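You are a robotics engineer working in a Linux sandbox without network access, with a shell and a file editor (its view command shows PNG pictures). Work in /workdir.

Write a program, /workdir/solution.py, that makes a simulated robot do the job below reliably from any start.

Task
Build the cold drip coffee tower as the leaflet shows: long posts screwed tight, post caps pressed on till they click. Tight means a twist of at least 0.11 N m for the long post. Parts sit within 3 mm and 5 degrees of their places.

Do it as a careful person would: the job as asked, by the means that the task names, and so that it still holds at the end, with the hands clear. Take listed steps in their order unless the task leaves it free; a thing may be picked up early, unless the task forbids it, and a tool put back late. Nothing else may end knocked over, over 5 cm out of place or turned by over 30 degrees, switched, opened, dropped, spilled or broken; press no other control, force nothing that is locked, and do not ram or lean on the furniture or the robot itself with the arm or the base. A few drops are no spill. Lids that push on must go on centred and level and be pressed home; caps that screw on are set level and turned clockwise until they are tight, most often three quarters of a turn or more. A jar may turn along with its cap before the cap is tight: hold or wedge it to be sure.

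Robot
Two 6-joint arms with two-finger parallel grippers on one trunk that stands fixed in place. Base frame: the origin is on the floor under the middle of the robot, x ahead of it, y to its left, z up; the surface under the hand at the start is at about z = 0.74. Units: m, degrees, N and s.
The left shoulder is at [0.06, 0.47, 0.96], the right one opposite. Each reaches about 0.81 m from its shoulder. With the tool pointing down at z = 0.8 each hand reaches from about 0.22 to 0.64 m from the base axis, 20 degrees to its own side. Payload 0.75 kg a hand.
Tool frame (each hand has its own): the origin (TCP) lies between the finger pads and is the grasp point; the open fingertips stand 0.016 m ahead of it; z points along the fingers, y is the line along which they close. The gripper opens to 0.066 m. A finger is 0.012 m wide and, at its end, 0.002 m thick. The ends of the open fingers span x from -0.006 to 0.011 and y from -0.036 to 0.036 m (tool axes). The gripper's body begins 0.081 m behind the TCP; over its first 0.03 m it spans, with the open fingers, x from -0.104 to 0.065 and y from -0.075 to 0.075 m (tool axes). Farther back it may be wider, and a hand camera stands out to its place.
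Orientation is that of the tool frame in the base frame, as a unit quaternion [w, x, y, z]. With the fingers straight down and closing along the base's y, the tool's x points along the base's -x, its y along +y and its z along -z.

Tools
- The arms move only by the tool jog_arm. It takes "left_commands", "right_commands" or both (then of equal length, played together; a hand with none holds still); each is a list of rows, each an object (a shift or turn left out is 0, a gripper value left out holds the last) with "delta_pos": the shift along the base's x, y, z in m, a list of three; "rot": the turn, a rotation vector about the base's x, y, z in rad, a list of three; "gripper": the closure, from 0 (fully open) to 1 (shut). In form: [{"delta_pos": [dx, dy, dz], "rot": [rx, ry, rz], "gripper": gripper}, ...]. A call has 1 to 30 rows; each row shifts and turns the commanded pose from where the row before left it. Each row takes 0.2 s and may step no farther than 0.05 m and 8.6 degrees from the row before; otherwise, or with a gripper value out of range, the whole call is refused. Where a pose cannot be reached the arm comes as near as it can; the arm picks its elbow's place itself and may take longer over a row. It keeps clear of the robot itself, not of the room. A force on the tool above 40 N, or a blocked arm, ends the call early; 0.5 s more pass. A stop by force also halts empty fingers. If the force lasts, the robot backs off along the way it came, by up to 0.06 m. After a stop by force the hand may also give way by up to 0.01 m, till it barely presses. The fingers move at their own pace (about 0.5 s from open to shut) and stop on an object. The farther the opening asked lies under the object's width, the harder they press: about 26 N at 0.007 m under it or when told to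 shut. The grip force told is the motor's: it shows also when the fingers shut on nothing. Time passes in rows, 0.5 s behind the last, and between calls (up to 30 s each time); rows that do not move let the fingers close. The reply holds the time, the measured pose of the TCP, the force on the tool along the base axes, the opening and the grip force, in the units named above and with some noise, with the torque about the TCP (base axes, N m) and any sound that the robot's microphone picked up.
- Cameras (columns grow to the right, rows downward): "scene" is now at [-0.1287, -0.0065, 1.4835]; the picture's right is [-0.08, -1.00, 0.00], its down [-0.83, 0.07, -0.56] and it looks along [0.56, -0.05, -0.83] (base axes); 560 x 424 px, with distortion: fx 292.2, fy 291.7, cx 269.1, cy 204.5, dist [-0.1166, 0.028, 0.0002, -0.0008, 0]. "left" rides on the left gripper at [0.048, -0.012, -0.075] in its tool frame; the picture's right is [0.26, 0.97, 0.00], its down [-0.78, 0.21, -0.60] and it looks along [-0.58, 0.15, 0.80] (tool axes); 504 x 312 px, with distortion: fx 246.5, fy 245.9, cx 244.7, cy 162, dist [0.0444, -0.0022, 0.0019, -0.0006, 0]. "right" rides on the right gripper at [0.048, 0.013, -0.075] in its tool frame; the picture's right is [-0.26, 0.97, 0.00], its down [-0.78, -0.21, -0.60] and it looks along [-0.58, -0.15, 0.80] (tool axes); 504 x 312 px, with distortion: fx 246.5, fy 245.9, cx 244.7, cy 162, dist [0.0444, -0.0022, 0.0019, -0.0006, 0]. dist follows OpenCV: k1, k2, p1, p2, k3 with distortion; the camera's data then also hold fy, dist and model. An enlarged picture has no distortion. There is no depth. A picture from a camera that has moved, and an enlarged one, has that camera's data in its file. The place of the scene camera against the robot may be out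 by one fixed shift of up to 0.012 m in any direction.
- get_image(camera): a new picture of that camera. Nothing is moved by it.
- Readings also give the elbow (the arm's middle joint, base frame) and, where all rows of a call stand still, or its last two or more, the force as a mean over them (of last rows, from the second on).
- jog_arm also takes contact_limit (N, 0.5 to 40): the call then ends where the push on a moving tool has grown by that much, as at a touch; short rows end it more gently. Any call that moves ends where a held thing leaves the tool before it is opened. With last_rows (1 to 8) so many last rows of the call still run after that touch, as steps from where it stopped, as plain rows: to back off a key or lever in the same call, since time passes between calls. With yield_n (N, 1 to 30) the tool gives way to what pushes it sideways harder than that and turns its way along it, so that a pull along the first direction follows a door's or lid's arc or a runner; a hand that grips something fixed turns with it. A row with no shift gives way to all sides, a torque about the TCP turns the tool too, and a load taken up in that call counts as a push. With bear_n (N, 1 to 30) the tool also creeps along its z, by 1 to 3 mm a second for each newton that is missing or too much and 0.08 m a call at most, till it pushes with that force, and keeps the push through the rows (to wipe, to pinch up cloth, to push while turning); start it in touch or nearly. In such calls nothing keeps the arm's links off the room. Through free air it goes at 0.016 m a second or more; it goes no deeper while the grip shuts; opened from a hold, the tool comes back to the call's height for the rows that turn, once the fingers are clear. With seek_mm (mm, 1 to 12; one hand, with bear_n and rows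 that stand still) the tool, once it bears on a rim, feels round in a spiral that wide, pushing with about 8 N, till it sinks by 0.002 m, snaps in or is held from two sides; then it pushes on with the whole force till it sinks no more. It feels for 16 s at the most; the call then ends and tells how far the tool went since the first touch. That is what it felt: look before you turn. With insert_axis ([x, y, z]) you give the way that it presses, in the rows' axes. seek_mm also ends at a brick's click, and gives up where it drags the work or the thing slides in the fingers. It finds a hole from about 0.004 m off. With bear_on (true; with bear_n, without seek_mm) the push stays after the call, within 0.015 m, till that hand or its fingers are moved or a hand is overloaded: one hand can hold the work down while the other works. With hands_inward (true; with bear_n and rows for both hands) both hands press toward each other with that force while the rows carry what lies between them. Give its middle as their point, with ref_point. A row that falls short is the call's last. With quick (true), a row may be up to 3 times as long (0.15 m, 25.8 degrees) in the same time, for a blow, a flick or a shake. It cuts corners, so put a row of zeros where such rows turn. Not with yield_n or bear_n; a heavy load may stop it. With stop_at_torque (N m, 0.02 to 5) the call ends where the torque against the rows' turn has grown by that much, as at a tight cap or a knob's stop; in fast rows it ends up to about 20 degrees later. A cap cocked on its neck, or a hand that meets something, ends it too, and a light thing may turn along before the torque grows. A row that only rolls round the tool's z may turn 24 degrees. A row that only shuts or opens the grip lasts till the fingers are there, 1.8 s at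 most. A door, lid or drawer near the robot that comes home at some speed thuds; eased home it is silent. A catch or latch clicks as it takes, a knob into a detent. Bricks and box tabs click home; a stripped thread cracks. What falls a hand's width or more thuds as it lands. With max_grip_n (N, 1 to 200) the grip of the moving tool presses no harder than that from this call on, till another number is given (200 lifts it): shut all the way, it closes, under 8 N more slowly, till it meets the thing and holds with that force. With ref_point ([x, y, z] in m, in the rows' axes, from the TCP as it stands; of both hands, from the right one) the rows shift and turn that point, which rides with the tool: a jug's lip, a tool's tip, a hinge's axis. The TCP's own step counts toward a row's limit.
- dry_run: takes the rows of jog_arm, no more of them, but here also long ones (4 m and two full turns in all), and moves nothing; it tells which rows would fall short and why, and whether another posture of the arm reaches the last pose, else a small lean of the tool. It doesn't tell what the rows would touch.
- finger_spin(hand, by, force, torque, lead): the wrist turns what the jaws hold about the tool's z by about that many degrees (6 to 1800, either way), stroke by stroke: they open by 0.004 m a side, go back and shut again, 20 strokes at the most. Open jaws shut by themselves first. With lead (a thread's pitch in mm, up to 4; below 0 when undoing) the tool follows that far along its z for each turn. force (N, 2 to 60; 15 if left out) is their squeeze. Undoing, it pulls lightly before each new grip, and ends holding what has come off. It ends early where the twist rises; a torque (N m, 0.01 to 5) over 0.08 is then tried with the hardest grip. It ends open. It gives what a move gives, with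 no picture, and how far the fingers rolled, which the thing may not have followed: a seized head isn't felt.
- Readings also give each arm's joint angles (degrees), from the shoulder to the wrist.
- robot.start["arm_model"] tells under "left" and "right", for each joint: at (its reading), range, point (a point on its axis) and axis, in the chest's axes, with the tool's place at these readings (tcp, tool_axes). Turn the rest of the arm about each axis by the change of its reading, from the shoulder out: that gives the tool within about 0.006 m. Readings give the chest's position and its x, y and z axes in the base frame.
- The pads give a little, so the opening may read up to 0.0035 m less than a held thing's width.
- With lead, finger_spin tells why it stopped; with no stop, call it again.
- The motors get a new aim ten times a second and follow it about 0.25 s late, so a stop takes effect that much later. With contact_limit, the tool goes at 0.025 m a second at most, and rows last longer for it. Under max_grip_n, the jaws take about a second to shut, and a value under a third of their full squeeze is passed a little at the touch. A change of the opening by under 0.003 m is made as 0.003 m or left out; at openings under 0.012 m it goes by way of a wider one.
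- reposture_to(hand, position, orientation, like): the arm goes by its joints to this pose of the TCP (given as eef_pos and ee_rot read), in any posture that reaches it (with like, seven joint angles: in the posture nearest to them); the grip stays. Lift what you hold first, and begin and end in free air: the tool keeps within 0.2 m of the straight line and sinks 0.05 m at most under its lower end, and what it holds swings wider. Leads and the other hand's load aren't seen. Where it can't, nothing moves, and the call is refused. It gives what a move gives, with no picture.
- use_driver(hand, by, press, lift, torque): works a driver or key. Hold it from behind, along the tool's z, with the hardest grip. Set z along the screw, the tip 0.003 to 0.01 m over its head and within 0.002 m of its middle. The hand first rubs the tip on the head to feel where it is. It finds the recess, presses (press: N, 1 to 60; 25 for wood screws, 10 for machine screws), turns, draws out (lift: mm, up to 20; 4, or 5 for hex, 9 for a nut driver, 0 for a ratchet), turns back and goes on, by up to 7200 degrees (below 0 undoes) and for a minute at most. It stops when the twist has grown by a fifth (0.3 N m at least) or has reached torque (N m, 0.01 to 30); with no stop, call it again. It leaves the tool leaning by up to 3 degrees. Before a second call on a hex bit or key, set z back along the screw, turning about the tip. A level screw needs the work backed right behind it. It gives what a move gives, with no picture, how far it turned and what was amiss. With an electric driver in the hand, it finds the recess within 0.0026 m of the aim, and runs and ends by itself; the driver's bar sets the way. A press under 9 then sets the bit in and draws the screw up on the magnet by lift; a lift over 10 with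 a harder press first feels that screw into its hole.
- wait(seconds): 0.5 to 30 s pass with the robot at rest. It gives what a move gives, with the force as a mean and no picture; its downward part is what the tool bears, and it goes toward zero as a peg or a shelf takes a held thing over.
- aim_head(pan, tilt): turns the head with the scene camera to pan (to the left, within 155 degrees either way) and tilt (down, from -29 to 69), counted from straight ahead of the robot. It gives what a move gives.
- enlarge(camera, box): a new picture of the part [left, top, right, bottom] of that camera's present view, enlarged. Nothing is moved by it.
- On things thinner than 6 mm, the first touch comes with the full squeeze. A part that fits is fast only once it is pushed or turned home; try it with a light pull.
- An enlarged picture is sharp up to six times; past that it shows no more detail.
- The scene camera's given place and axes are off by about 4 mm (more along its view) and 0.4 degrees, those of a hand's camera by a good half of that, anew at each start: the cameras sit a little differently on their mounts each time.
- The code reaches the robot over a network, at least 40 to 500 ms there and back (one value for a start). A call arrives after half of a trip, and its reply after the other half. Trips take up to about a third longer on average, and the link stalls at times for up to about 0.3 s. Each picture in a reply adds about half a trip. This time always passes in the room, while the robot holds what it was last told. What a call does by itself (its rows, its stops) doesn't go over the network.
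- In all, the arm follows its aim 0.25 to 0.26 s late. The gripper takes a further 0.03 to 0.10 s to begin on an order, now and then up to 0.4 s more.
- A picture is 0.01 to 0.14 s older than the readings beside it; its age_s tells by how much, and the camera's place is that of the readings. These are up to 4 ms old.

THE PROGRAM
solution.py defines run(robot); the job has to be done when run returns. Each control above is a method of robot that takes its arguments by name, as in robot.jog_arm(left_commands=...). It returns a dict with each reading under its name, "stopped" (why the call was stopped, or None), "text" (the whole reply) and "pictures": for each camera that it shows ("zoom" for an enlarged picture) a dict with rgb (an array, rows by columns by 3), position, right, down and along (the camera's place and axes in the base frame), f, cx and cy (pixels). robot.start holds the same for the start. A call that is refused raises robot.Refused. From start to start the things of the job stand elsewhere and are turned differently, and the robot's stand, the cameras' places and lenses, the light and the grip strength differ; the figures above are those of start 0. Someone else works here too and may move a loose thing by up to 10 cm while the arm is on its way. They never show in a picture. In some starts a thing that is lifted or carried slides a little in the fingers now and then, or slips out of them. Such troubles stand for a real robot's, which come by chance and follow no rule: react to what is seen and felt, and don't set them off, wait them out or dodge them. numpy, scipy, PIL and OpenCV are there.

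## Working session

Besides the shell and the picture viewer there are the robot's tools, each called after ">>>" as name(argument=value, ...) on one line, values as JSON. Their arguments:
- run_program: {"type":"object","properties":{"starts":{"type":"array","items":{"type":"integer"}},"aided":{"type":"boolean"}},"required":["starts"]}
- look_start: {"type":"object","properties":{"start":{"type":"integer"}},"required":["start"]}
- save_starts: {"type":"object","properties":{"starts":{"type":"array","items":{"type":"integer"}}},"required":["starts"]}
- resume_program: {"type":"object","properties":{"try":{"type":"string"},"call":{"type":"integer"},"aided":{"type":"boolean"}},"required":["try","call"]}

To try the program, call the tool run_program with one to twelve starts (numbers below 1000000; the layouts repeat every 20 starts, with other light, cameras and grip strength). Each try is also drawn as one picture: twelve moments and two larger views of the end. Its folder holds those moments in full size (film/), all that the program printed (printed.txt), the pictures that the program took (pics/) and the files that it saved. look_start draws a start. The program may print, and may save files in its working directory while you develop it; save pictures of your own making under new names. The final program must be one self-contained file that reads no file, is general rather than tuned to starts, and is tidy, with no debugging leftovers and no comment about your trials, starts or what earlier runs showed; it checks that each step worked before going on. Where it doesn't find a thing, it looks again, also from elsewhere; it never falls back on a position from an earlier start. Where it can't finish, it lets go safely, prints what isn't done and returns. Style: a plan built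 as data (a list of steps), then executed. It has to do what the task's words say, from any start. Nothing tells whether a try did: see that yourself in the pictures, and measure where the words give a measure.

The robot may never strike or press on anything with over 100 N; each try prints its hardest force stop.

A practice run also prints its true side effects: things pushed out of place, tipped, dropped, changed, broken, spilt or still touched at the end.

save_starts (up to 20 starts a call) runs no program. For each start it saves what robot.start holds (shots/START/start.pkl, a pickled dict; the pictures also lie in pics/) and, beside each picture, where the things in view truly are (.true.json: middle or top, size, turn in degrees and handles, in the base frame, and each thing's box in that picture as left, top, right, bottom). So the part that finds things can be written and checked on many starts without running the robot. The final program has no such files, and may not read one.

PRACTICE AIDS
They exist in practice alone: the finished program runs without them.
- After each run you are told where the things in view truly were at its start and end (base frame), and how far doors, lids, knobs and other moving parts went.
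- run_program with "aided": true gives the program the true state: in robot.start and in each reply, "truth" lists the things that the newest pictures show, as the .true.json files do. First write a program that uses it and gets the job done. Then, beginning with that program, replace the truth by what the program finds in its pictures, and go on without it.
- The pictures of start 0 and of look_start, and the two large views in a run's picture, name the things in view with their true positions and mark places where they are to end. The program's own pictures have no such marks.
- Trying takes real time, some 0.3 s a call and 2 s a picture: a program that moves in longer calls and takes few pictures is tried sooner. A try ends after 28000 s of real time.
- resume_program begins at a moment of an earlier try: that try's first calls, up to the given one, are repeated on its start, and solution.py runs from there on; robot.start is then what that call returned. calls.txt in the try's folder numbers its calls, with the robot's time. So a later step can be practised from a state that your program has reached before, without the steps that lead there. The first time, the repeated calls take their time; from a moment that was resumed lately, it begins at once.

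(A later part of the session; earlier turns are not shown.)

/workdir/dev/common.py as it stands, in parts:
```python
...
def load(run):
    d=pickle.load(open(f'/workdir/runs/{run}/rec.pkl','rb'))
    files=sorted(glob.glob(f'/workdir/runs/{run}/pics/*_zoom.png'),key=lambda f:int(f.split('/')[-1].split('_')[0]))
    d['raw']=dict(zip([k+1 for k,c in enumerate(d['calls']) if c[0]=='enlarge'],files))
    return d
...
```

View /workdir/pics/a.png

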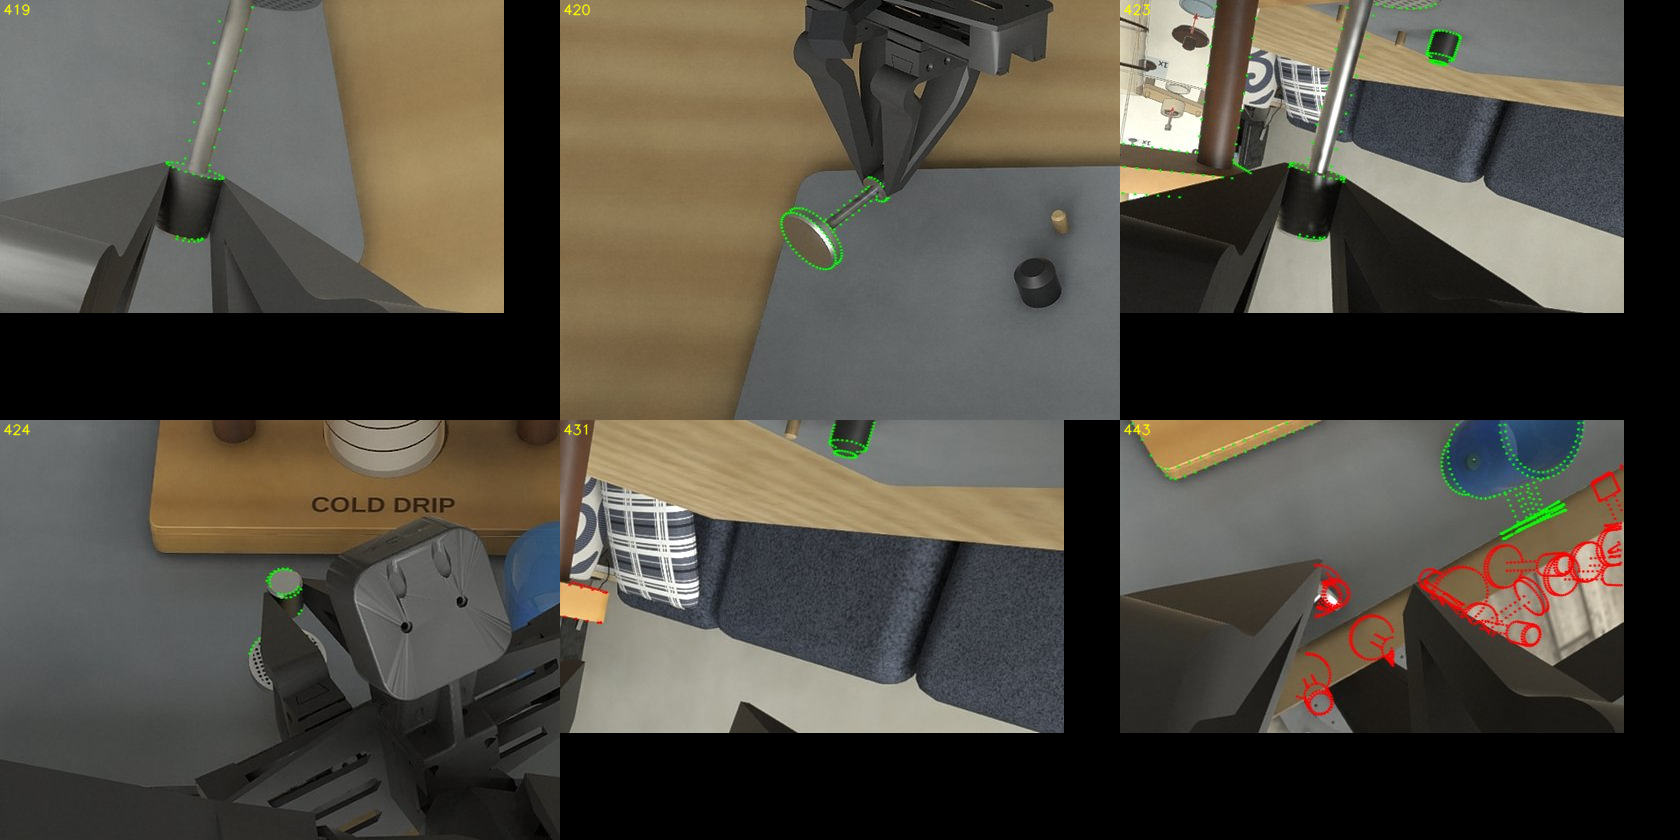

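```bash
cd /workdir; python3 - <<'E'
import pickle
d=pickle.load(open('/workdir/runs/015_start2/rec.pkl','rb'))
for k in (421,424,425,426,427):
    n,a,r=d['calls'][k]
    print(k+1,n,len(a.get('left_commands',[])),{x:y for x,y in r.items() if x not in('truth','text') and not x.startswith('right')})
    print(r['text'][:900] if k==425 else '')
E
python3 -c "
import cv2
a=cv2.imread('/workdir/runs/015_start2/ov/440.jpg'); print(a.shape); cv2.imwrite('/workdir/pics/a.png',a)"
```

```text
422 jog_arm 3 {'stopped': None, 'time_s': 604.9, 'left_eef_pos': [0.3095, 0.0515, 0.8465], 'left_ee_rot': [0.597, -0.216, 0.754, 0.171], 'left_wrist_force': [-1.0, 3.7, 3.1], 'left_torque': [0.17, -0.25, 0.16], 'left_finger_gap': 0.0126, 'left_grasp_force': 32.5, 'left_joint angles': [80.8, 57.9, 0.0, 68.2, -65.6, 99.7, 130.9], 'left_elbow': [0.1059, 0.188, 1.069], "left joints allow a turn about the tool's z of": [170.0, -40.0], 'chest position': [0.0001, -0.0001, 0.9602], 'chest axes': [[1.0, 0.0, 0.0], [0.0, 1.0, 0.0], [0.0, 0.0, 1.0]], 'head pan, tilt': [-0.1, 54.0]}

425 jog_arm 7 {'stopped': None, 'time_s': 607.0, 'left_eef_pos': [0.3093, 0.0493, 0.8332], 'left_ee_rot': [0.589, -0.229, 0.758, 0.16], 'left_wrist_force': [-2.1, 16.3, 7.3], 'left_torque': [0.25, -0.32, 0.24], 'left_finger_gap': 0.0126, 'left_grasp_force': 32.8, 'left_joint angles': [80.7, 59.4, 0.0, 66.9, -64.4, 98.7, 132.8], 'left_elbow': [0.1069, 0.185, 1.0622], 'left hand out of reach, approached as far as the arm can': "row 4 (row 4: the arm would meet the robot's body; short by 0.003 m and 0.0 degrees)", "left joints allow a turn about the tool's z of": [160.0, -40.0], 'the left wrist leant on something, up to 4 N': '', 'chest position': [0.0001, -0.0001, 0.9602], 'chest axes': [[1.0, 0.0, 0.0], [0.0, 1.0, 0.0], [0.0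, 0.0, 1.0]], 'head pan, tilt': [-0.1, 54.0]}

426 jog_arm 14 {'stopped': None, 'time_s': 610.5, 'left_eef_pos': [0.3095, 0.0488, 0.8329], 'left_ee_rot': [0.589, -0.231, 0.758, 0.159], 'left_wrist_force': [-2.6, 13.7, 7.3], 'left_torque': [0.21, -0.17, 0.33], 'left_finger_gap': 0.0126, 'left_grasp_force': 33.1, 'left_joint angles': [80.7, 59.4, 0.0, 66.8, -64.4, 98.7, 133.0], 'left_elbow': [0.107, 0.1851, 1.0609], "left joints allow a turn about the tool's z of": [0.0, -40.0], 'the left wrist leant on something, up to 4 N': '', 'chest position': [0.0001, -0.0001, 0.9602], 'chest axes': [[1.0, 0.0, 0.0], [0.0, 1.0, 0.0], [0.0, 0.0, 1.0]], 'head pan, tilt': [-0.1, 54.0]}
time_s: 610.5
left_eef_pos: [0.3095, 0.0488, 0.8329]
left_ee_rot: [0.589, -0.231, 0.758, 0.159]
left_wrist_force: [-2.6, 13.7, 7.3]
left_torque: [0.21, -0.17, 0.33]
left_finger_gap: 0.0126
left_grasp_force: 33.1
left_joint angles: [80.7, 59.4, 0.0, 66.8, -64.4, 98.7, 133.0]
left_elbow: [0.107, 0.1851, 1.0609]
right_eef_pos: [0.3092, -0.4687, 1.1181]
right_ee_rot: [0.009, 0.001, 1.0, -0.005]
right_wrist_force: [-0.2, -0.2, 0.1]
right_torque: [0.0, -0.03, -0.01]
right_finger_gap: 0.0357
right_grasp_force: 0.1
right_joint angles: [0.8, -20.4, 0.0, 99.7, -0.7, 99.7, 0.7]
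right_elbow: [0.0109, -0.4709, 1.2619]
left joints allow a turn about the tool's z of: [0.0, -40.0]
the left wrist leant on something, up to 4 N
chest position: [0.0001, -0.0001, 0.9602]
chest axes: [[1.0, 0.0, 0.0], [0.0, 1.0, 0.0], [0.0, 0.0, 1.0]]
head pan, tilt: [-0.1, 54.0]
427 jog_arm 1 {'stopped': None, 'time_s': 611.3, 'left_eef_pos': [0.3103, 0.049, 0.8461], 'left_ee_rot': [0.59, -0.221, 0.758, 0.17], 'left_wrist_force': [1.9, -9.1, -7.8], 'left_torque': [-0.17, 0.23, -0.09], 'left_finger_gap': 0.0126, 'left_grasp_force': 32.8, 'left_joint angles': [80.6, 58.1, 0.0, 67.0, -64.8, 99.6, 130.3], 'left_elbow': [0.107, 0.188, 1.0682], "left joints allow a turn about the tool's z of": [170.0, -40.0], 'chest position': [0.0001, -0.0001, 0.9602], 'chest axes': [[1.0, 0.0, 0.0], [0.0, 1.0, 0.0], [0.0, 0.0, 1.0]], 'head pan, tilt': [-0.1, 54.0]}

428 jog_arm 1 {'stopped': None, 'time_s': 612.1, 'left_eef_pos': [0.3109, 0.049, 0.8594], 'left_ee_rot': [0.591, -0.213, 0.757, 0.181], 'left_wrist_force': [1.0, -3.8, -8.2], 'left_torque': [-0.22, 0.25, -0.17], 'left_finger_gap': 0.0126, 'left_grasp_force': 33.1, 'left_joint angles': [80.5, 56.9, 0.0, 67.0, -65.3, 100.7, 127.8], 'left_elbow': [0.107, 0.1901, 1.074], "left joints allow a turn about the tool's z of": [170.0, -40.0], 'chest position': [0.0001, -0.0001, 0.9602], 'chest axes': [[1.0, 0.0, 0.0], [0.0, 1.0, 0.0], [0.0, 0.0, 1.0]], 'head pan, tilt': [-0.1, 54.0]}

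(760, 2080, 3)
```

View /workdir/pics/a.png

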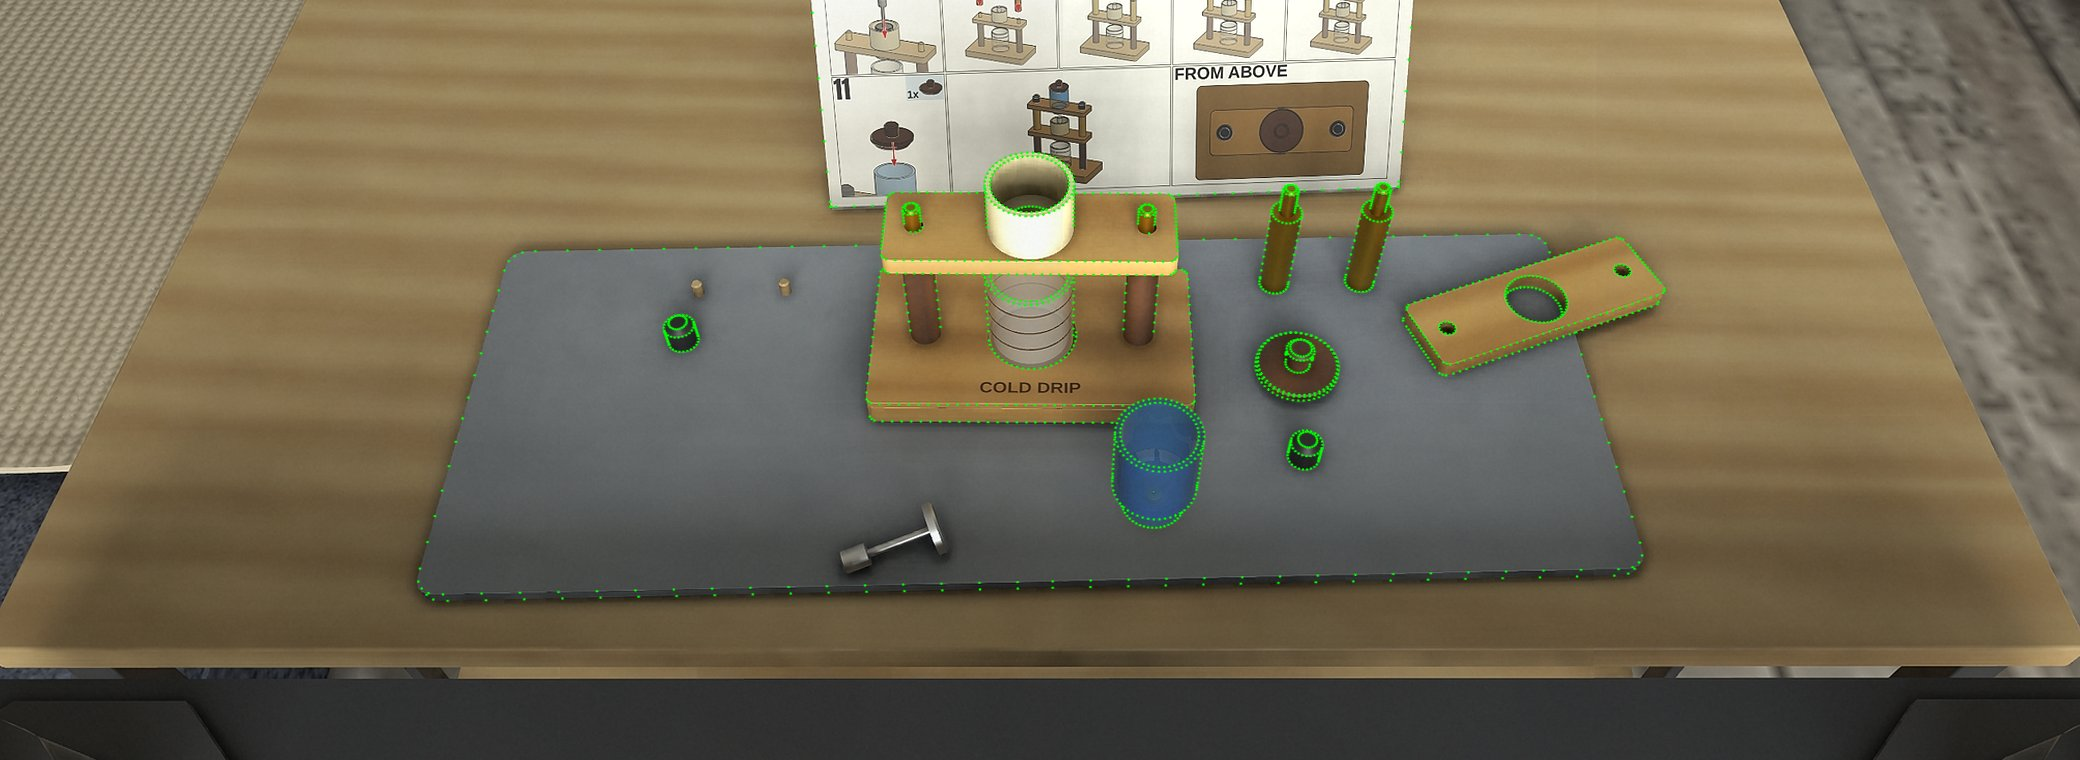

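```bash
cd /workdir; python3 - <<'E'
import pickle,glob,collections,re
C=collections.defaultdict(list)
for f in sorted(glob.glob('/workdir/runs/01[2-5]_*/rec.pkl')):
    try: d=pickle.load(open(f,'rb'))
    except Exception as e: continue
    for k,(n,a,r) in enumerate(d['calls']):
        for x,y in r.items():
            if x.startswith(('left_','right_','chest','head pan','time_s','truth','text')) or 'joints allow' in x: continue
            if y is None: continue
            C[re.sub(r'[\d.]+','#',x)+' :: '+re.sub(r'[\d.]+','#',str(y))[:150]].append((f.split('/')[-2],k+1))
for x,v in C.items(): print(len(v),x,v[:6])
E
grep -n "SETBACK" runs/015_start1/log.txt; sed -n '/STEP put on: first long/,/SETBACK/p' runs/015_start1/log.txt | cut -c1-300 | tail -60
```

```text
3981 # times; it has an f, cx and cy of its own ::  [('012_start0', 2), ('012_start0', 5), ('012_start0', 6), ('012_start0', 7), ('012_start0', 8), ('012_start0', 9)]
19 stopped :: stopped in row # (right hand): the torque grew by the amount asked; the commanded pose is now the measured one [('012_start0', 125), ('012_start6', 124), ('012_start6', 211), ('012_start8', 127), ('014_start0', 274), ('014_start2', 243)]
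19 stopped in row # (right hand) :: the torque grew by the amount asked; the commanded pose is now the measured one [('012_start0', 125), ('012_start6', 124), ('012_start6', 211), ('012_start8', 127), ('014_start0', 274), ('014_start2', 243)]
11 stopped :: stopped in row # (left hand): the torque grew by the amount asked; the commanded pose is now the measured one [('012_start0', 217), ('012_start8', 223), ('014_start0', 157), ('014_start2', 137), ('014_start5', 157), ('014_start8', 125)]
11 stopped in row # (left hand) :: the torque grew by the amount asked; the commanded pose is now the measured one [('012_start0', 217), ('012_start8', 223), ('014_start0', 157), ('014_start2', 137), ('014_start5', 157), ('014_start8', 125)]
9 stopped :: stopped in row # (left hand): the force on the tool passed its limit at # N (the readings are from after the stop); the commanded pose is now the meas [('014_start0', 624), ('014_start0', 626), ('014_start0', 627), ('014_start0', 628), ('014_start0', 760), ('014_start8', 580)]
302 stops so far :: #, the hardest at # N [('014_start0', 624), ('014_start0', 625), ('014_start0', 626), ('014_start0', 627), ('014_start0', 628), ('014_start0', 629)]
9 stopped in row # (left hand) :: the force on the tool passed its limit at # N (the readings are from after the stop); the commanded pose is now the measured one [('014_start0', 624), ('014_start0', 626), ('014_start0', 627), ('014_start0', 628), ('014_start0', 760), ('014_start8', 580)]
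27 stopped :: stopped in row # (right hand): the force on the tool passed its limit at # N (the readings are from after the stop); the commanded pose is now the mea [('014_start0', 781), ('014_start3', 634), ('014_start3', 636), ('014_start3', 637), ('014_start3', 638), ('014_start3', 669)]
27 stopped in row # (right hand) :: the force on the tool passed its limit at # N (the readings are from after the stop); the commanded pose is now the measured one [('014_start0', 781), ('014_start3', 634), ('014_start3', 636), ('014_start3', 637), ('014_start3', 638), ('014_start3', 669)]
9 heard :: snap [('014_start3', 739), ('015_start0', 620), ('015_start0', 675), ('015_start1', 702), ('015_start1', 757), ('015_start4', 627)]
5 right hand out of reach, approached as far as the arm can :: row # (row #: the arm would meet the robot's body; short by # m and # degrees) [('014_start8', 689), ('014_start8', 721), ('014_start8', 742), ('014_start8', 746), ('014_start8', 747)]
1 left hand out of reach, approached as far as the arm can :: row # (row #: the arm would meet the robot's body; short by # m and # degrees) [('015_start2', 425)]
2 the left wrist leant on something, up to # N ::  [('015_start2', 425), ('015_start2', 426)]
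1 heard :: thud [('015_start2', 463)]
93:[89 174] SETBACK put on: first long post the long post does not go into its place
368:[433 684] SETBACK put on: filter cup the filter cup is not where it was
[376 595] LEG shelf right  cost 1.2 grasp lean 10 from [ 400. -351.  750.] [ 22.  22. 126. -11.  24.  33.] to [450. -22. 859.] [ 47.  50.  46.   7.  77. -43.]
[377 604]   move right 12 q [ 22  12 127  -9  33  33] dq [ 0.01 -0.7   0.59 -0.54  0.11  0.79] dp [-2.3 -2.   2. ] w +++--+ F [ 2 -1  6] 
[379 607] look right 291 *shelf:1.00/154/1.1 lid:0.88/17/0.0
[380 609]   move right 2 q [ 22  14 126  -7  31  32] dq [-0.02  0.   -0.02  0.81 -0.01 -0.87] dp [-0.4  1.3 -0. ] w ++-+-- F [-8 -3  4] 
[381 611]   move right 4 q [ 22  20 126 -10  26  34] dq [-0.05 -0.09 -0.07 -0.21  0.08  0.24] dp [ 0.8 -0.4  0.8] w -+---+ F [-8 -3  4] 
[382 611] look right 251 *shelf:1.00/156/0.3 lid:0.89/19/0.2
[383 613]   move right 4 q [ 22  22 126 -11  25  35] dq [-0.02 -0.08  0.11 -0.57  0.09  0.61] dp [-0.3 -1.2  0.2] w -+---+ F [-5 -2  5] 
[384 614]   move right 1 q [ 22  22 125 -10  24  35] dq [ 0.03  0.03  0.05  0.36 -0.35  0.09] dp [ 0.3  1.1 -0.2] w -+-+-- F [-6 -3  5] 
[385 616]   move right 1 q [ 22  22 125 -11  24  34] dq [-0.01  0.1   0.01 -0.49 -0.04 -0.24] dp [ 0.1 -0.7 -0.6] w -+--+- F [-6 -3  4] 
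[387 617] look right 250 lid:0.95/20/0.3 *shelf:1.00/146/1.0
[388 620]   move right 5 q [ 22  20 125  -9  27  33] dq [ 0.07  0.36 -0.06  0.35 -0.03  0.37] dp [-1.   0.7 -2.1] w ---++- F [  3   1 -10] 
[389 621]   move right 3 q [ 22  16 125  -8  31  32] dq [ 0.07  0.08 -0.16 -0.01  0.18 -0.01] dp [0.2 0.5 0. ] w ---++- F [ 5  2 -9] 
[390 621] look right 273 *shelf:0.98/147/1.5
[391 621] look scene 1213 *shelf:0.91/114/1.0
[391 621] picked [ 0.14  0.32  0.6  -0.05  0.07 -1.07] 0.0551 shelf true [0.398, -0.348, 0.789] tilt 1 yaw -2.0 est-true [ 2.7 -2.4  1.6] tilt 1.0
[392 627]   move right 20 q [ 47  52  35   8  87 -42] dq [-0.1   1.54 -2.08  0.27  0.92 -0.24] dp [ 1.7  1.7 -4.4] w ++-+-- F [-16 -16  -4] 
[393 627] look right 273 *base:0.89/27/1.6 !*longpo:0.41/23/0.6 MOVED stemfi:0.89/62/1.4 MOVED *shelf:0.98/147/2.0
[394 627] look scene 1147 *base:0.99/148/0.3 *longpo:1.00/44/1.3 *longpo:0.98/46/0.9 !*shelf:0.89/161/6.2
[395 630]   move right 3 q [ 47  51  39   7  84 -42] dq [-0.03  0.35  0.06 -0.11  0.14 -0.03] dp [-0.2 -1.2 -4.1] w +-+--+ F [23 24  1] 
[396 630] look right 274 *base:0.89/27/1.8 carafe:0.84/14/1.0 stemfi:0.76/47/0.5 *shelf:0.99/147/2.4
[397 630] look scene 1173 *base:0.99/147/0.4 *longpo:0.97/33/1.0 *longpo:1.00/35/1.2 *shelf:0.97/161/3.4
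[398 633]   move right 2 q [ 47  50  41   6  83 -42] dq [-0.12 -0.29  0.51 -0.21 -0.37 -0.01] dp [ 1.3 -1.5  0.2] w +-++-+ F [23 24  0] 
[399 634]   move right 2 q [ 47  50  41   7  82 -41] dq [ 0.13 -0.39  0.68 -0.13 -0.36  0.39] dp [-1.2  0.   0.3] w ++++-+ F [-3 -3  0] 
[400 635]   move right 1 q [ 47  50  40   7  83 -42] dq [-0.01 -0.04 -0.54  0.48  0.51 -0.25] dp [-1.1  1.2  3.4] w -+-++- F [-18 -18  -4] 
[401 637]   move right 1 q [ 47  50  41   7  82 -42] dq [-0.04  0.17 -0.04  0.01 -0.19  0.07] dp [ 0.7  0.2 -1.5] w -++--+ F [8 8 7] 
[402 638]   move right 1 q [ 47  50  41   6  83 -42] dq [-0.03 -0.21  0.17 -0.33  0.35  0.06] dp [-0.1 -2.1  0.9] w --+-+- F [11 12 -1] 
[402 638] aligned [-0.03  0.45 -0.05 -2.25  0.02 30.41]
[403 640]   move right 6 q [ 47  49  42   7  80 -42] dq [-0.21 -0.74 -0.27  0.21 -0.08  0.03] dp [2.5 0.5 9.3] w -+++-- F [ 8  7 16] 
[403 640] stage 19 [-0.57 -0.95 -0.26  0.86 -2.67 28.34]
[404 646]   move right 25 q [ 47  49  43   7  80 -42] dq [-0.22 -0.83 -0.03  0.21 -0.57 -0.09] dp [3.2 1.1 9.1] w +++-+- F [ 3  2 11] 
[404 646] wiggled [-0.82 -1.19 -0.2   1.55 -3.45 28.15]
[405 648]   move right 3 q [ 47  50  40   7  83 -42] dq [-0.17 -0.15  0.45  0.15 -0.56 -0.34] dp [ 1.3 -0.4 -0.7] w ++--++ F [-17 -20  -3] 
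[406 648] look right 274 *base:1.00/26/0.9 *longpo:1.00/15/0.7 MOVED stemfi:0.83/52/1.5 MOVED *shelf:0.99/146/1.2
[407 648] look scene 1160 *base:0.99/146/0.6 *longpo:1.00/38/0.8 *longpo:1.00/42/1.1 *shelf:0.96/161/2.1
[408 650]   move right 2 q [ 47  49  42   8  81 -42] dq [ 0.17  0.65 -0.66 -0.24  0.12  0.13] dp [ 0.2  1.6 -3.1] w --++-- F [20 21  0] 
[409 651]   move right 1 q [ 46  49  43   8  80 -43] dq [ 0.07  0.1  -0.16  0.23  0.16 -0.01] dp [-1.2  1.  -0.1] w --++-- F [21 23  0] 
[410 653]   move right 1 q [ 46  48  44   8  80 -43] dq [-0.11 -0.09  0.21  0.27  0.01 -0.3 ] dp [-0.3 -0.6 -0.2] w --+--- F [17 16 -1] 
[411 654]   move right 1 q [ 46  48  44   8  79 -43] dq [-0.12 -0.12  0.31 -0.23 -0.75  0.02] dp [ 2.6 -0.2 -0.3] w ++---+ F [-5 -6 -3] 
[412 655]   move right 1 q [ 46  49  44   8  81 -42] dq [-0.   -0.07 -0.03 -0.12  0.43  0.3 ] dp [-0.6 -1.2  0.6] w ++-+++ F [-6 -7 -3] 
[412 655] aligned [ 0.19  0.32 -0.23 -1.34  0.65 30.12]
[413 657]   move right 6 q [ 46  48  45   8  78 -43] dq [ 0.   -0.32  0.09  0.24  0.   -0.17] dp [-0.6  0.6  2.9] w ++++-- F [3 3 4] 
[413 657] stage 19 [-0.01 -0.33  0.15  0.67  0.62 21.93]
[414 660]   move right 8 q [ 47  48  48   8  76 -43] dq [ 0.11 -0.61  0.99 -0.24 -0.72  0.  ] dp [-0.7 -0.3  0.9] w +++--- F [6 6 4] 
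[414 660] stage 7 [-0.41 -0.08  0.04 -0.31  0.57  7.94]
[415 662]   move right 7 q [ 46  49  49   8  74 -43] dq [ 0.09 -0.89  0.68 -0.01 -0.37 -0.08] dp [-0.8  0.4  5.5] w -+++-- F [-13 -14   2] 
[415 662] stage -5 [-0.41 -0.41  0.12  0.49  0.67  0.54]
[419 668]   move right 5 q [ 46  45  46   8  81 -43] dq [ 0.08  0.31 -0.73  0.12  0.53 -0.18] dp [-0.5  1.3  0.8] w ----++ F [ 2  2 -6] 
[420 668] look right 343 *base:1.00/19/0.2 *shelf:0.99/143/1.0 *longpo:0.95/37/1.0 carafe:0.86/33/0.8 stemfi:0.71/31/0.2
[421 668] look scene 1276 *base:1.00/131/0.6 *shelf:0.99/188/2.3 *longpo:0.89/46/0.5 *longpo:0.89/46/0.5
[421 668] SEATED? lower shelf [-0.31  0.7   0.36] 0.4 shelf true [0.446, -0.021, 0.866] tilt 0 yaw 89.0 est-true [ 3.1 -1.3 -0.5] tilt 0.4
[421 668] STEP put on: filter cup cpu 51
[422 674]   move right 18 q [  1 -19  99  -1 100   1] dq [ 0.68  0.34 -1.84 -0.74  1.04  0.3 ] dp [2.1 0.4 8. ] w --+-++ F [9 0 5] 
[430 674] look scene 1400 mat:0.92/112/0.8 leafle:1.00/35/0.8 base:0.99/131/0.3 shelf:0.94/217/0.4 shelf:0.98/254/0.1 longpo:0.96/46/0.8 longpo:0.91/44/1.0 shortp:0.95/98/0.6 shortp:0.91/98/0.9 waterc:0.91/161/0.9 carafe:0.83/76/0.3 filter:0.95/179/0.3 stemfi:0.81/170/2.4 lid:0.84/196/0.7 cap:0.84/8
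[430 674] SURVEY lost [] tower 5 base [449 -23 764] | filter  [518 326 772] | stem fi [333  89 779] | short p [ 502 -195  793] | short p [ 499 -255  794] | shelf [375 317 750] | cap [280 -91 757] | cap [ 446 -194  757] | water c [ 303 -160  784] | lid [ 363 -265  763]
[430 674] SEATED? filter cup [ 349.57  -63.18 -107.7 ] 0.2 filter cup true [0.514, 0.327, 0.776] tilt 0 yaw -34.0 est-true [ 4.4 -0.8 -4.3] tilt 0.2
[430 674] LEG filter cup left  cost 1.9 grasp lean 20 from [518. 326. 744.] [-22.  31. 103.  23.  32. -55.] to [449. -22. 851.] [-49.  49.  46. -10.  67.  30.]
[431 684]   move left 13 q [-24  23 106  22  38 -58] dq [-0.04 -0.62  1.15  0.32 -0.28 -0.34] dp [-4.6  2.1 -0.4] w -+++-- F [1 0 6] 
[432 684] look left 374 !*filter:0.15/171/2.7
[433 684] look scene 1088 !*filter:0.27/87/1.3
[433 684] SETBACK put on: filter cup the filter cup is not where it was
```

```bash
cd /workdir; sed -n 1,95p runs/015_start1/log.txt | cut -c1-260 | grep -v "move " 
```

```text
[1 1] CALL aim_head {'pan': 0, 'tilt': 54} 
[2 1] STEP bring near: first long post cpu 1
[13 9] look scene 1400 mat:0.81/140/1.0 leafle:0.97/59/1.5 base:0.93/260/0.9 shelf:0.99/252/0.9 shelf:0.98/254/0.6 longpo:0.97/98/1.0 longpo:0.94/98/0.9 shortp:0.95/98/0.9 shortp:0.88/98/0.7 waterc:0.92/161/0.2 carafe:0.84/142/1.2 filter:0.97/179/0.2 stemfi:0.
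[13 9] SURVEY lost [] tower 1 base [457 -35 766] | long po [515 134 807] | long po [517 194 807] | carafe [415 129 781] | shelf [ 400 -362  754] | filter  [518 315 776] | stem fi [333  78 779] | short p [ 502 -207  794] | short p [ 499 -267  794] | shelf [374 
[15 33] look left 331 *base:0.83/191/1.8 waterc:0.94/19/1.5
[17 36] look left 364 *base:0.89/227/1.7
[19 40] look left 327 *base:0.91/151/1.0
[21 44] look left 326 *base:0.90/190/1.1 longpo:0.94/16/0.6 MOVED waterc:0.96/54/0.8 stemfi:0.69/135/1.9 cap:0.95/82/1.5
[24 54] look left 315 *base:0.83/213/1.0 carafe:0.72/73/1.8 stemfi:0.79/28/0.5
[26 57] look left 481 base:0.80/87/1.2 longpo:1.00/34/2.0 longpo:0.90/65/2.3 *carafe:0.96/100/1.1 stemfi:0.84/83/2.3
[29 66] look right 330 *base:0.95/209/0.8 carafe:0.84/16/0.3 stemfi:0.83/30/0.6
[31 69] look right 367 *base:0.95/222/2.2 carafe:0.86/31/0.8
[33 73] look right 320 *base:0.93/187/1.0 cap:0.85/44/1.1
[35 78] look right 293 *base:0.96/147/0.7 waterc:0.84/51/0.6 stemfi:0.83/106/1.0
[38 87] look right 319 *base:0.96/152/0.9 cap:1.00/15/0.3
[40 91] look right 494 base:1.00/20/0.3 *waterc:0.91/112/1.3 lid:0.92/137/0.8 cap:0.91/80/0.9
[40 91] STEP put on: first long post cpu 19
[40 91] SEATED? first long post [100.31 -50.5  -26.21] 0.4 long post true [0.511, 0.147, 0.806] tilt 0 yaw -92.0 est-true [ 3.9 -5.  -1.3] tilt 0.4
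[40 91] SEATED? first long post [160.61 -50.7  -26.99] 0.5 long post true [0.514, 0.207, 0.806] tilt 0 yaw -92.0 est-true [ 3.3 -4.6 -2.1] tilt 0.5
[40 91] LEG long post left  cost 0.1 grasp lean 10 from [517. 202. 745.] [-29.  38.  81.  -4.  51.  18.] to [461.  43. 772.] [-47.  47.  58.  -0.  65.   0.]
[44 101] look left 410 base:1.00/18/1.4 longpo:1.00/25/1.1 *longpo:0.93/97/3.3
[47 105] look left 259 MOVED *longpo:0.93/96/3.4
[52 111] look left 250 longpo:0.88/17/0.4 !*longpo:0.64/65/0.7
[55 115] look left 271 MOVED base:0.81/45/1.9 longpo:1.00/26/1.6 *longpo:0.96/76/2.6
[56 115] look scene 1476 *longpo:1.00/26/1.5
[56 115] picked [ 0.96 -1.23 -0.45  0.1  -0.7  -1.68] 0.0187 long post true [0.517, 0.208, 0.843] tilt 1 yaw -91.0 est-true [ 2.5 -3.9 -2. ] tilt 2.3
[58 120] look left 250 MOVED *base:0.86/138/2.9 longpo:0.93/25/2.0 *longpo:0.95/75/0.5
[59 120] look scene 1186 *base:0.95/256/0.8 *longpo:0.96/24/0.2
[61 123] look left 250 *base:0.92/106/1.2 longpo:0.92/26/1.4 *longpo:0.93/76/0.2
[62 123] look scene 1214 *base:0.95/256/0.6 *longpo:0.96/24/2.4
[67 130] aligned [ 0.6   0.5   0.08 -1.56  2.58 10.43]
[68 132] stage 1 [-0.59 -0.56  0.04  1.76 -2.82  8.07]
[69 138] wiggled [-1.3  -1.31 -0.09  4.4  -6.03  7.68]
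[71 140] look left 250 *base:0.87/109/1.0 longpo:1.00/15/0.2 MOVED *longpo:0.83/75/1.5
[72 140] look scene 1214 *base:0.95/255/0.5 !*longpo:0.64/25/3.7
[77 148] aligned [-0.05 -0.02  0.17  0.28 -0.5  12.05]
[78 150] stage 1 [-0.61 -0.71  0.01  2.84 -3.25  8.12]
[79 156] wiggled [-0.95 -0.61  0.08  3.28 -3.59  7.77]
[81 158] look left 250 *base:0.91/93/1.0 MOVED *longpo:0.92/71/0.8
[82 158] look scene 1229 *base:0.96/252/0.4 *longpo:0.95/21/2.0
[86 164] aligned [-0.1  -0.14  0.02  0.38 -0.   12.41]
[87 166] stage 1 [-0.53 -0.74  0.02  2.36 -1.52  8.59]
[88 172] wiggled [-0.99 -0.95  0.21  5.69 -4.95  8.46]
[89 174] SETBACK put on: first long post the long post does not go into its place
[91 176] STEP put on: first long post cpu 22
```

```bash
cd /workdir; sed -n '/STEP put on: second long/,/SETBACK/p' runs/015_start6/log.txt | cut -c1-280 | head -75; python3 - <<'E'
import pickle
d=pickle.load(open('/workdir/runs/014_start8/rec.pkl','rb'))
for k in (689,721,742,746,747):
    n,a,r=d['calls'][k-1]
    print(k,r['right_eef_pos'],r['right_joint angles'],r['left_eef_pos'],[v for x,v in r.items() if 'out of reach' in x])
E
```

```text
[146 231] STEP put on: second long post cpu 29
[146 231] SEATED? second long post [299.93 -58.06 -26.25] 0.1 long post true [0.468, 0.046, 0.806] tilt 0 yaw -89.0 est-true [ 4.2 -2.   1.6] tilt 0.1
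[146 231] LEG long post right  cost 1.2 grasp lean 30 from [472.  44. 749.] [52. 53. 57. -6. 41. 11.] to [ 423. -258.  775.] [ 42.  16. 119. -45.  35.  90.]
[147 241]   move right 20 q [54 39 70 -9 42 15] dq [-0.15  0.    0.79  0.23 -0.07 -0.07] dp [-1.2 -3.6 -5.3] w ++---+ F [ -8 -14   2] 
[148 241] look right 333 shelf:0.99/115/1.2 *longpo:0.93/95/1.6
[149 242]   move right 1 q [55 40 68 -9 42 15] dq [-0.06 -0.12  0.29  0.15 -0.44  0.02] dp [0.1 0.  0.1] w ++---+ F [ -9 -14   2] 
[150 244]   move right 7 q [54 52 58 -9 41 14] dq [ 0.24 -0.18  0.29  0.15  0.04 -0.28] dp [-3.1  1.   0. ] w -+-++- F [-12 -15   3] 
[151 244] look right 250 shelf:0.97/97/0.5 *longpo:0.84/94/0.9
[152 247]   move right 5 q [54 54 55 -9 42 14] dq [-0.03  0.4  -0.7  -0.1   0.3  -0.24] dp [ 1.4  0.7 -0.4] w -+--++ F [-13 -18   2] 
[153 248]   move right 1 q [54 53 56 -9 41 15] dq [-0.02  0.28  0.34  0.15 -0.42  0.16] dp [-0.9 -0.7 -4.8] w --++-+ F [15 22 -6] 
[154 249]   move right 1 q [54 53 56 -9 41 15] dq [-0.05  0.01  0.04 -0.24 -0.03  0.14] dp [ 0.8 -0.8 -0.3] w ----+- F [ 4  6 -7] 
[156 250] look right 250 shelf:0.97/99/0.6 MOVED *longpo:0.86/56/1.1
[157 252]   move right 5 q [54 52 56 -9 43 14] dq [-0.02 -0.04  0.05  0.09 -0.18 -0.01] dp [0.2 0.4 0.4] w ---++- F [ 4  6 -8] 
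[158 254]   move right 3 q [54 51 54 -9 47 14] dq [-0.05  0.43 -0.69  0.32  0.79 -0.14] dp [-0.1 -0.2 -1.7] w ---++- F [ 1  2 -8] 
[159 254] look right 250 shelf:1.00/91/0.4 *longpo:0.94/52/0.6
[160 254] look scene 1530 *longpo:0.95/21/1.8
[160 254] picked [ 0.3  -1.63  0.09  0.99 -0.81  1.9 ] 0.0185 long post true [0.468, 0.046, 0.842] tilt 1 yaw -90.0 est-true [ 5.4 -0.5 -0.6] tilt 2.0
[161 259]   move right 16 q [ 45  11 117 -46  42  90] dq [ 0.64 -1.36 -0.21 -0.06  1.36 -0.48] dp [-1.2  1.5 11. ] w -++--+ F [0 3 6] 
[162 259] look right 250 shortp:0.88/98/1.6 lid:0.80/124/0.3 MOVED *longpo:0.87/60/1.0
[163 259] look scene 1146 *base:0.89/224/0.4
[164 262]   move right 7 q [ 45  14 118 -49  39  94] dq [ 0.46  0.03 -0.09  0.02  0.35  0.14] dp [-1.7  2.   0.2] w -++--+ F [2 2 5] 
[165 262] look right 250 *base:1.00/24/2.3 MOVED shortp:0.99/64/3.0 MOVED shortp:0.90/48/3.8 MOVED lid:0.83/164/1.3 MOVED *longpo:0.96/72/1.9
[166 262] look scene 1260 *base:0.99/182/0.4
[167 264]   move right 4 q [ 43  15 116 -45  38  90] dq [-0.18  0.11 -0.05  0.02 -0.36 -0.12] dp [ 1.   0.2 -0.6] w -+-+-- F [-4 -3  1] 
[168 266]   move right 2 q [ 43  15 116 -44  38  90] dq [-0.21 -0.16 -0.17  0.76  0.09 -0.83] dp [ 0.4 -0.4  1.2] w +++--+ F [2 0 3] 
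[168 266] aligned [-0.12  0.27 -0.05  0.08  0.09 12.68]
[169 268]   move right 7 q [ 43  16 117 -47  37  93] dq [-0.06 -0.53 -0.21 -0.22  0.52 -0.28] dp [ 2.  -0.6  5.2] w +++--+ F [ 0  0 12] 
[169 268] stage 1 [ 0.35 -0.44  0.08  2.09  1.91  5.62]
[170 274]   move right 25 q [ 43  16 117 -48  37  94] dq [-0.34 -0.49  0.02 -0.8   0.02  1.19] dp [ 3.3 -2.   4.4] w ++++++ F [ 0 -3  9] 
[170 274] wiggled [ 0.99 -0.07 -0.82  3.53  3.    4.84]
[171 276]   move right 6 q [ 43  17 117 -49  36  95] dq [-0.37 -0.94 -0.14 -1.24  0.21  0.55] dp [ 5.4 -1.6  9. ] w +++--+ F [ 1 -2 15] 
[171 276] stage -5 [ 1.29 -0.61 -0.06  4.98  5.46  3.81]
[172 282]   move right 25 q [ 43  17 117 -49  36  95] dq [-0.69 -0.57 -0.33 -1.04  0.14  0.48] dp [ 6.8 -3.   7. ] w +++++- F [ 3 -2 13] 
[172 282] wiggled [ 1.12 -0.49 -0.43  6.73  5.63  1.83]
[176 288]   move right 9 q [ 49   5 118 -41  47  90] dq [-0.05  0.55 -0.01 -0.13  0.15  0.19] dp [ 0.1 -1.1 -3.5] w +--++- F [ 1  0 -8] 
[177 288] look right 303 *base:0.94/18/1.5 !*longpo:0.40/82/3.1 MOVED shortp:0.90/82/2.0 MOVED shortp:0.90/63/2.0 MOVED lid:0.78/138/1.6
[178 288] look scene 1245 *base:0.92/215/0.3 !*longpo:0.59/21/3.0
[178 288] SETBACK put on: second long post the long post does not sit in its place
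[182 295] STEP put on: second long post cpu 32
[183 298]   move right 11 q [  2 -20  99  -2 100   4] dq [ 0.07  0.23 -0.78  0.25  0.26  0.45] dp [1.7 1.2 3. ] w ---++- F [ 2  0 -8] 
[191 298] DOUBT long post 0.4595403 94
[191 298] look scene 1400 mat:0.90/118/2.0 leafle:1.00/49/2.7 base:0.94/219/0.3 shelf:0.99/255/0.2 shelf:0.98/249/0.4 longpo:0.92/84/0.7 !longpo:0.51/98/0.8 MOVED shortp:0.95/97/1.4 MOVED shortp:0.93/98/1.2 waterc:0.93/164/0.1 carafe:0.92/141/1.6 filter:0.95/179/1.0 stemfi:0.80/1
[191 298] SURVEY lost [] tower 2 base [ 420 -188  766] | long po [ 431 -261  836] | carafe [286 -17 783] | shelf [400 179 754] | filter  [391  35 777] | stem fi [315 -94 781] | short p [ 476 -419  794] | short p [ 476 -359  794] | shelf [ 443 -525  758] | cap [ 297 -195  759] | c
[191 298] SEATED? second long post [-2.57 -9.73  2.22] 1.7 long post true [0.492, -0.268, 0.774] tilt 118 yaw -105.0 est-true [-61.4   7.5  61.7] tilt 1.7
[191 298] LEG long post right  cost 0.0 grasp lean 0 from [ 432. -260.  777.] [ 30.  23. 101.  -1.  55.  -1.] to [ 422. -258.  775.] [ 30.  23. 101.   0.  56.  -1.]
[192 306]   move right 11 q [32 15 95 -4 68  3] dq [ 0.08 -0.36  0.63 -0.57 -0.44  0.29] dp [-0.7 -1.8 -0.3] w ++---- F [-8 -5  1] 
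[194 307] look right 481 base:0.94/79/3.5 !*longpo:0.48/83/3.5 shortp:0.92/25/1.8
[195 307] look scene 1107 !*longpo:0.45/70/2.1
[195 307] SETBACK put on: second long post the long post is not where it was
[199 315] STEP put on: second long post cpu 36
[200 318]   move right 10 q [  2 -19  99  -3 100   4] dq [ 0.03  0.39 -1.11 -0.12  0.52  0.07] dp [ 2.1 -0.2  4.1] w --+-++ F [8 1 4] 
[208 318] DOUBT long post 0.4205532 94
[208 318] look scene 1400 mat:0.89/117/0.7 leafle:0.92/52/2.1 base:0.95/219/0.4 shelf:1.00/255/0.9 shelf:0.98/249/0.3 longpo:0.87/84/0.8 shortp:0.94/97/1.0 shortp:0.93/98/1.2 waterc:0.93/164/0.2 carafe:0.93/141/1.4 filter:0.97/179/0.8 stemfi:0.78/170/2.3 lid:0.85/197/0.5 cap:0.88
[208 318] SURVEY lost ['long post'] tower 2 base [ 420 -188  766] | carafe [285 -17 783] | shelf [399 179 754] | filter  [391  35 777] | stem fi [314 -94 781] | short p [ 476 -419  794] | short p [ 475 -359  794] | shelf [ 442 -525  757] | cap [ 297 -195  758] | cap [ 265 -281  7
[209 338]   move right 21 q [ 34   7 117  -4  27 164] dq [ 0.13 -0.6   0.72 -0.77  0.31  0.36] dp [-3.7 -2.8 -0.1] w +++--+ F [1 1 6] 
[210 338] look right 362 base:0.91/135/1.2 !longpo:0.73/15/3.0 !lid:0.50/34/1.5 !*longpo:0.47/94/3.2 *longpo:0.83/31/2.5 *longpo:0.81/36/2.6 !*longpo:0.54/71/2.4 *longpo:0.81/26/1.7 !*longpo:0.47/94/3.2
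[211 343]   move right 7 q [ 50 -18 145  -3  24 164] dq [-0.47  0.46 -0.51  0.77  0.26 -0.25] dp [2.3 0.5 0.1] w +-++-+ F [ 5  7 -2] 
[212 343] look right 362 base:0.88/74/1.4 cap:0.92/80/1.5 cap:0.78/80/2.5
[213 348]   move right 9 q [ 13  -5 132  -4  23 165] dq [ 0.45 -0.43  0.65 -0.48 -0.56  0.5 ] dp [-2.4  1.9 -0.1] w -+---+ F [-9 -2 -2] 
[214 348] look right 362 base:0.80/75/1.6 shelf:0.86/70/0.7 MOVED shortp:0.75/96/1.5 MOVED shortp:0.74/97/3.0 lid:0.72/105/0.9 !*longpo:0.70/14/1.0 *longpo:0.69/76/0.3 !*longpo:0.49/24/1.3 !*longpo:0.40/20/2.7 !*longpo:0.42/40/2.1 !*longpo:0.70/14/1.0 !*longpo:0.64/37/1.5 !*longp
[215 354]   move right 14 q [ 25 -37 153  -6  45  90] dq [-0.34 -0.1  -0.27  0.36  0.28 -0.67] dp [ 0.6 -0.1  1.5] w +-+-+- F [ 7  4 -1] 
[216 354] look right 362 shortp:1.00/26/1.6 MOVED waterc:0.97/135/1.3 MOVED lid:0.80/196/0.9 !*longpo:0.64/20/2.1 !*longpo:0.67/15/1.1 !*longpo:0.37/54/1.6 *longpo:0.85/16/3.7 !*longpo:0.70/30/2.7 !*longpo:0.26/14/0.4
[217 361]   move right 11 q [  2 -19 100  -4 100   4] dq [ 0.55  0.58 -0.2   0.04 -0.05  0.51] dp [ 2.3  2.6 -1.5] w -+-++- F [-8  0 -8] 
[219 369]   move left 31 q [-46  25  90   0  36 158] dq [ 0.1   0.02  0.41 -0.34  0.22 -0.1 ] dp [-1.8  2.2 -3.2] w -+---+ F [-9  9  0] 
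[220 369] look left 362 base:0.96/81/1.3 filter:0.94/172/1.2 !*longpo:0.68/17/0.3 *longpo:0.81/31/2.6 !*longpo:0.39/25/2.1 !*longpo:0.36/20/1.6 *longpo:0.84/31/3.8 !*longpo:0.47/24/2.5 *longpo:0.94/18/0.7
[221 374]   move left 7 q [-61   7 117   0  27 158] dq [-0.07 -0.15 -0.26  0.39  0.6  -0.26] dp [-0.   0.1  1.7] w --+--+ F [  6 -10  -3] 
[222 374] look left 362 carafe:0.98/138/2.3 filter:0.88/16/1.3 stemfi:1.00/20/0.6 !*longpo:0.47/15/2.1 !*longpo:0.56/18/1.6 !*longpo:0.29/33/1.4 !*longpo:0.51/26/0.4 *longpo:0.75/33/1.6 !*longpo:0.64/39/2.4 !*longpo:0.64/39/2.1 !*longpo:0.62/39/1.3 !*longpo:0.55/29/1.8
[224 385]   move left 33 q [ -1 -19 100   1 100  -4] dq [-0.75  0.98 -1.15  0.41  0.84 -0.34] dp [ 2.7 -1.9  1.8] w +--++- F [ 0  0 -7] 
[225 391]   move right 26 q [-16  -3 129  -4  25 164] dq [-0.13 -0.43  0.18 -0.04  0.85 -0.29] dp [-3.5 -0.2  0.4] w -++--+ F [0 1 5] 
[226 391] look right 362 shelf:0.84/140/0.8 !*longpo:0.41/17/0.3 !*longpo:0.41/26/0.5 !*longpo:0.45/82/3.4 !*longpo:0.30/33/1.9 !*longpo:0.42/76/1.5 *longpo:0.72/35/1.9 *longpo:0.84/33/4.0 !*longpo:0.19/20/0.6 *longpo:0.87/30/2.8 !*longpo:0.26/34/1.2 !*longpo:0.23/22/0.7 !*longpo
[227 397]   move right 8 q [-27 -41 159  -4  32 165] dq [-0.3  -0.37  0.03  0.03 -0.02 -0.02] dp [-0.3 -1.   1.2] w --+-++ F [ 7 -6  0] 
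[228 397] look right 362 shelf:0.96/68/1.2 !*longpo:0.37/32/1.1 !*longpo:0.32/70/3.4 !*longpo:0.44/25/0.5 !*longpo:0.16/19/2.5 !*longpo:0.45/64/1.2 !*longpo:0.17/34/1.0 !*longpo:0.67/37/2.6 !*longpo:0.48/49/2.5 !*longpo:0.52/52/1.6 !*longpo:0.30/18/1.4 !*longpo:0.14/23/0.3 !*long
[229 406]   move right 28 q [  2 -19 100  -4 100   4] dq [-0.21  0.89 -0.52  0.04 -0.13  0.05] dp [ 4.2 -0.7 -1.2] w ++-++- F [-7 -1 -7] 
[230 413]   move left 29 q [-29   2 123   1  25 157] dq [-0.41 -0.44  0.38  0.86  0.32 -1.63] dp [-3.4 -0.2  0.4] w -++--+ F [3 0 4] 
[231 413] look left 362 shelf:0.96/200/1.0 filter:1.00/43/1.2 !*longpo:0.55/21/1.1 !*longpo:0.05/34/1.7 !*longpo:0.43/24/0.3 !*longpo:0.04/23/1.5 !*longpo:0.00/18/0.1 !*longpo:0.19/81/2.2 !*longpo:0.77/16/1.3 !*longpo:0.26/20/1.2 !*longpo:0.05/16/0.4 !*longpo:0.10/45/1.0 !*longpo
689 [0.2258, -0.3561, 0.814] [52.3, 16.8, 0.0, 132.5, -19.8, 65.8, -12.7] [0.3094, 0.4606, 1.1155] ["row 23 (row 23: the arm would meet the robot's body; short by 0.006 m and 7.0 degrees)"]
721 [0.2209, -0.3622, 0.821] [50.7, 10.2, 0.0, 137.3, -18.7, 60.9, 153.7] [0.3086, 0.4607, 1.1149] ["row 17 (row 17: the arm would meet the robot's body; short by 0.004 m and 1.0 degrees)"]
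742 [0.2229, -0.404, 0.7723] [36.6, 10.6, 0.0, 149.5, -22.2, 35.6, 153.1] [0.3085, 0.4607, 1.1151] ["row 6 (row 6: the arm would meet the robot's body; short by 0.006 m and 0.0 degrees)"]
746 [0.2223, -0.4054, 0.7715] [36.2, 10.9, 0.0, 149.5, -22.2, 35.4, 153.1] [0.3085, 0.4607, 1.1151] ["row 1 (row 1: the arm would meet the robot's body; short by 0.006 m and 1.0 degrees)"]
747 [0.2222, -0.4055, 0.7715] [36.2, 10.9, 0.0, 149.5, -22.2, 35.4, 153.1] [0.3085, 0.4607, 1.1151] ["row 1 (row 1: the arm would meet the robot's body; short by 0.005 m and 1.0 degrees)"]
```

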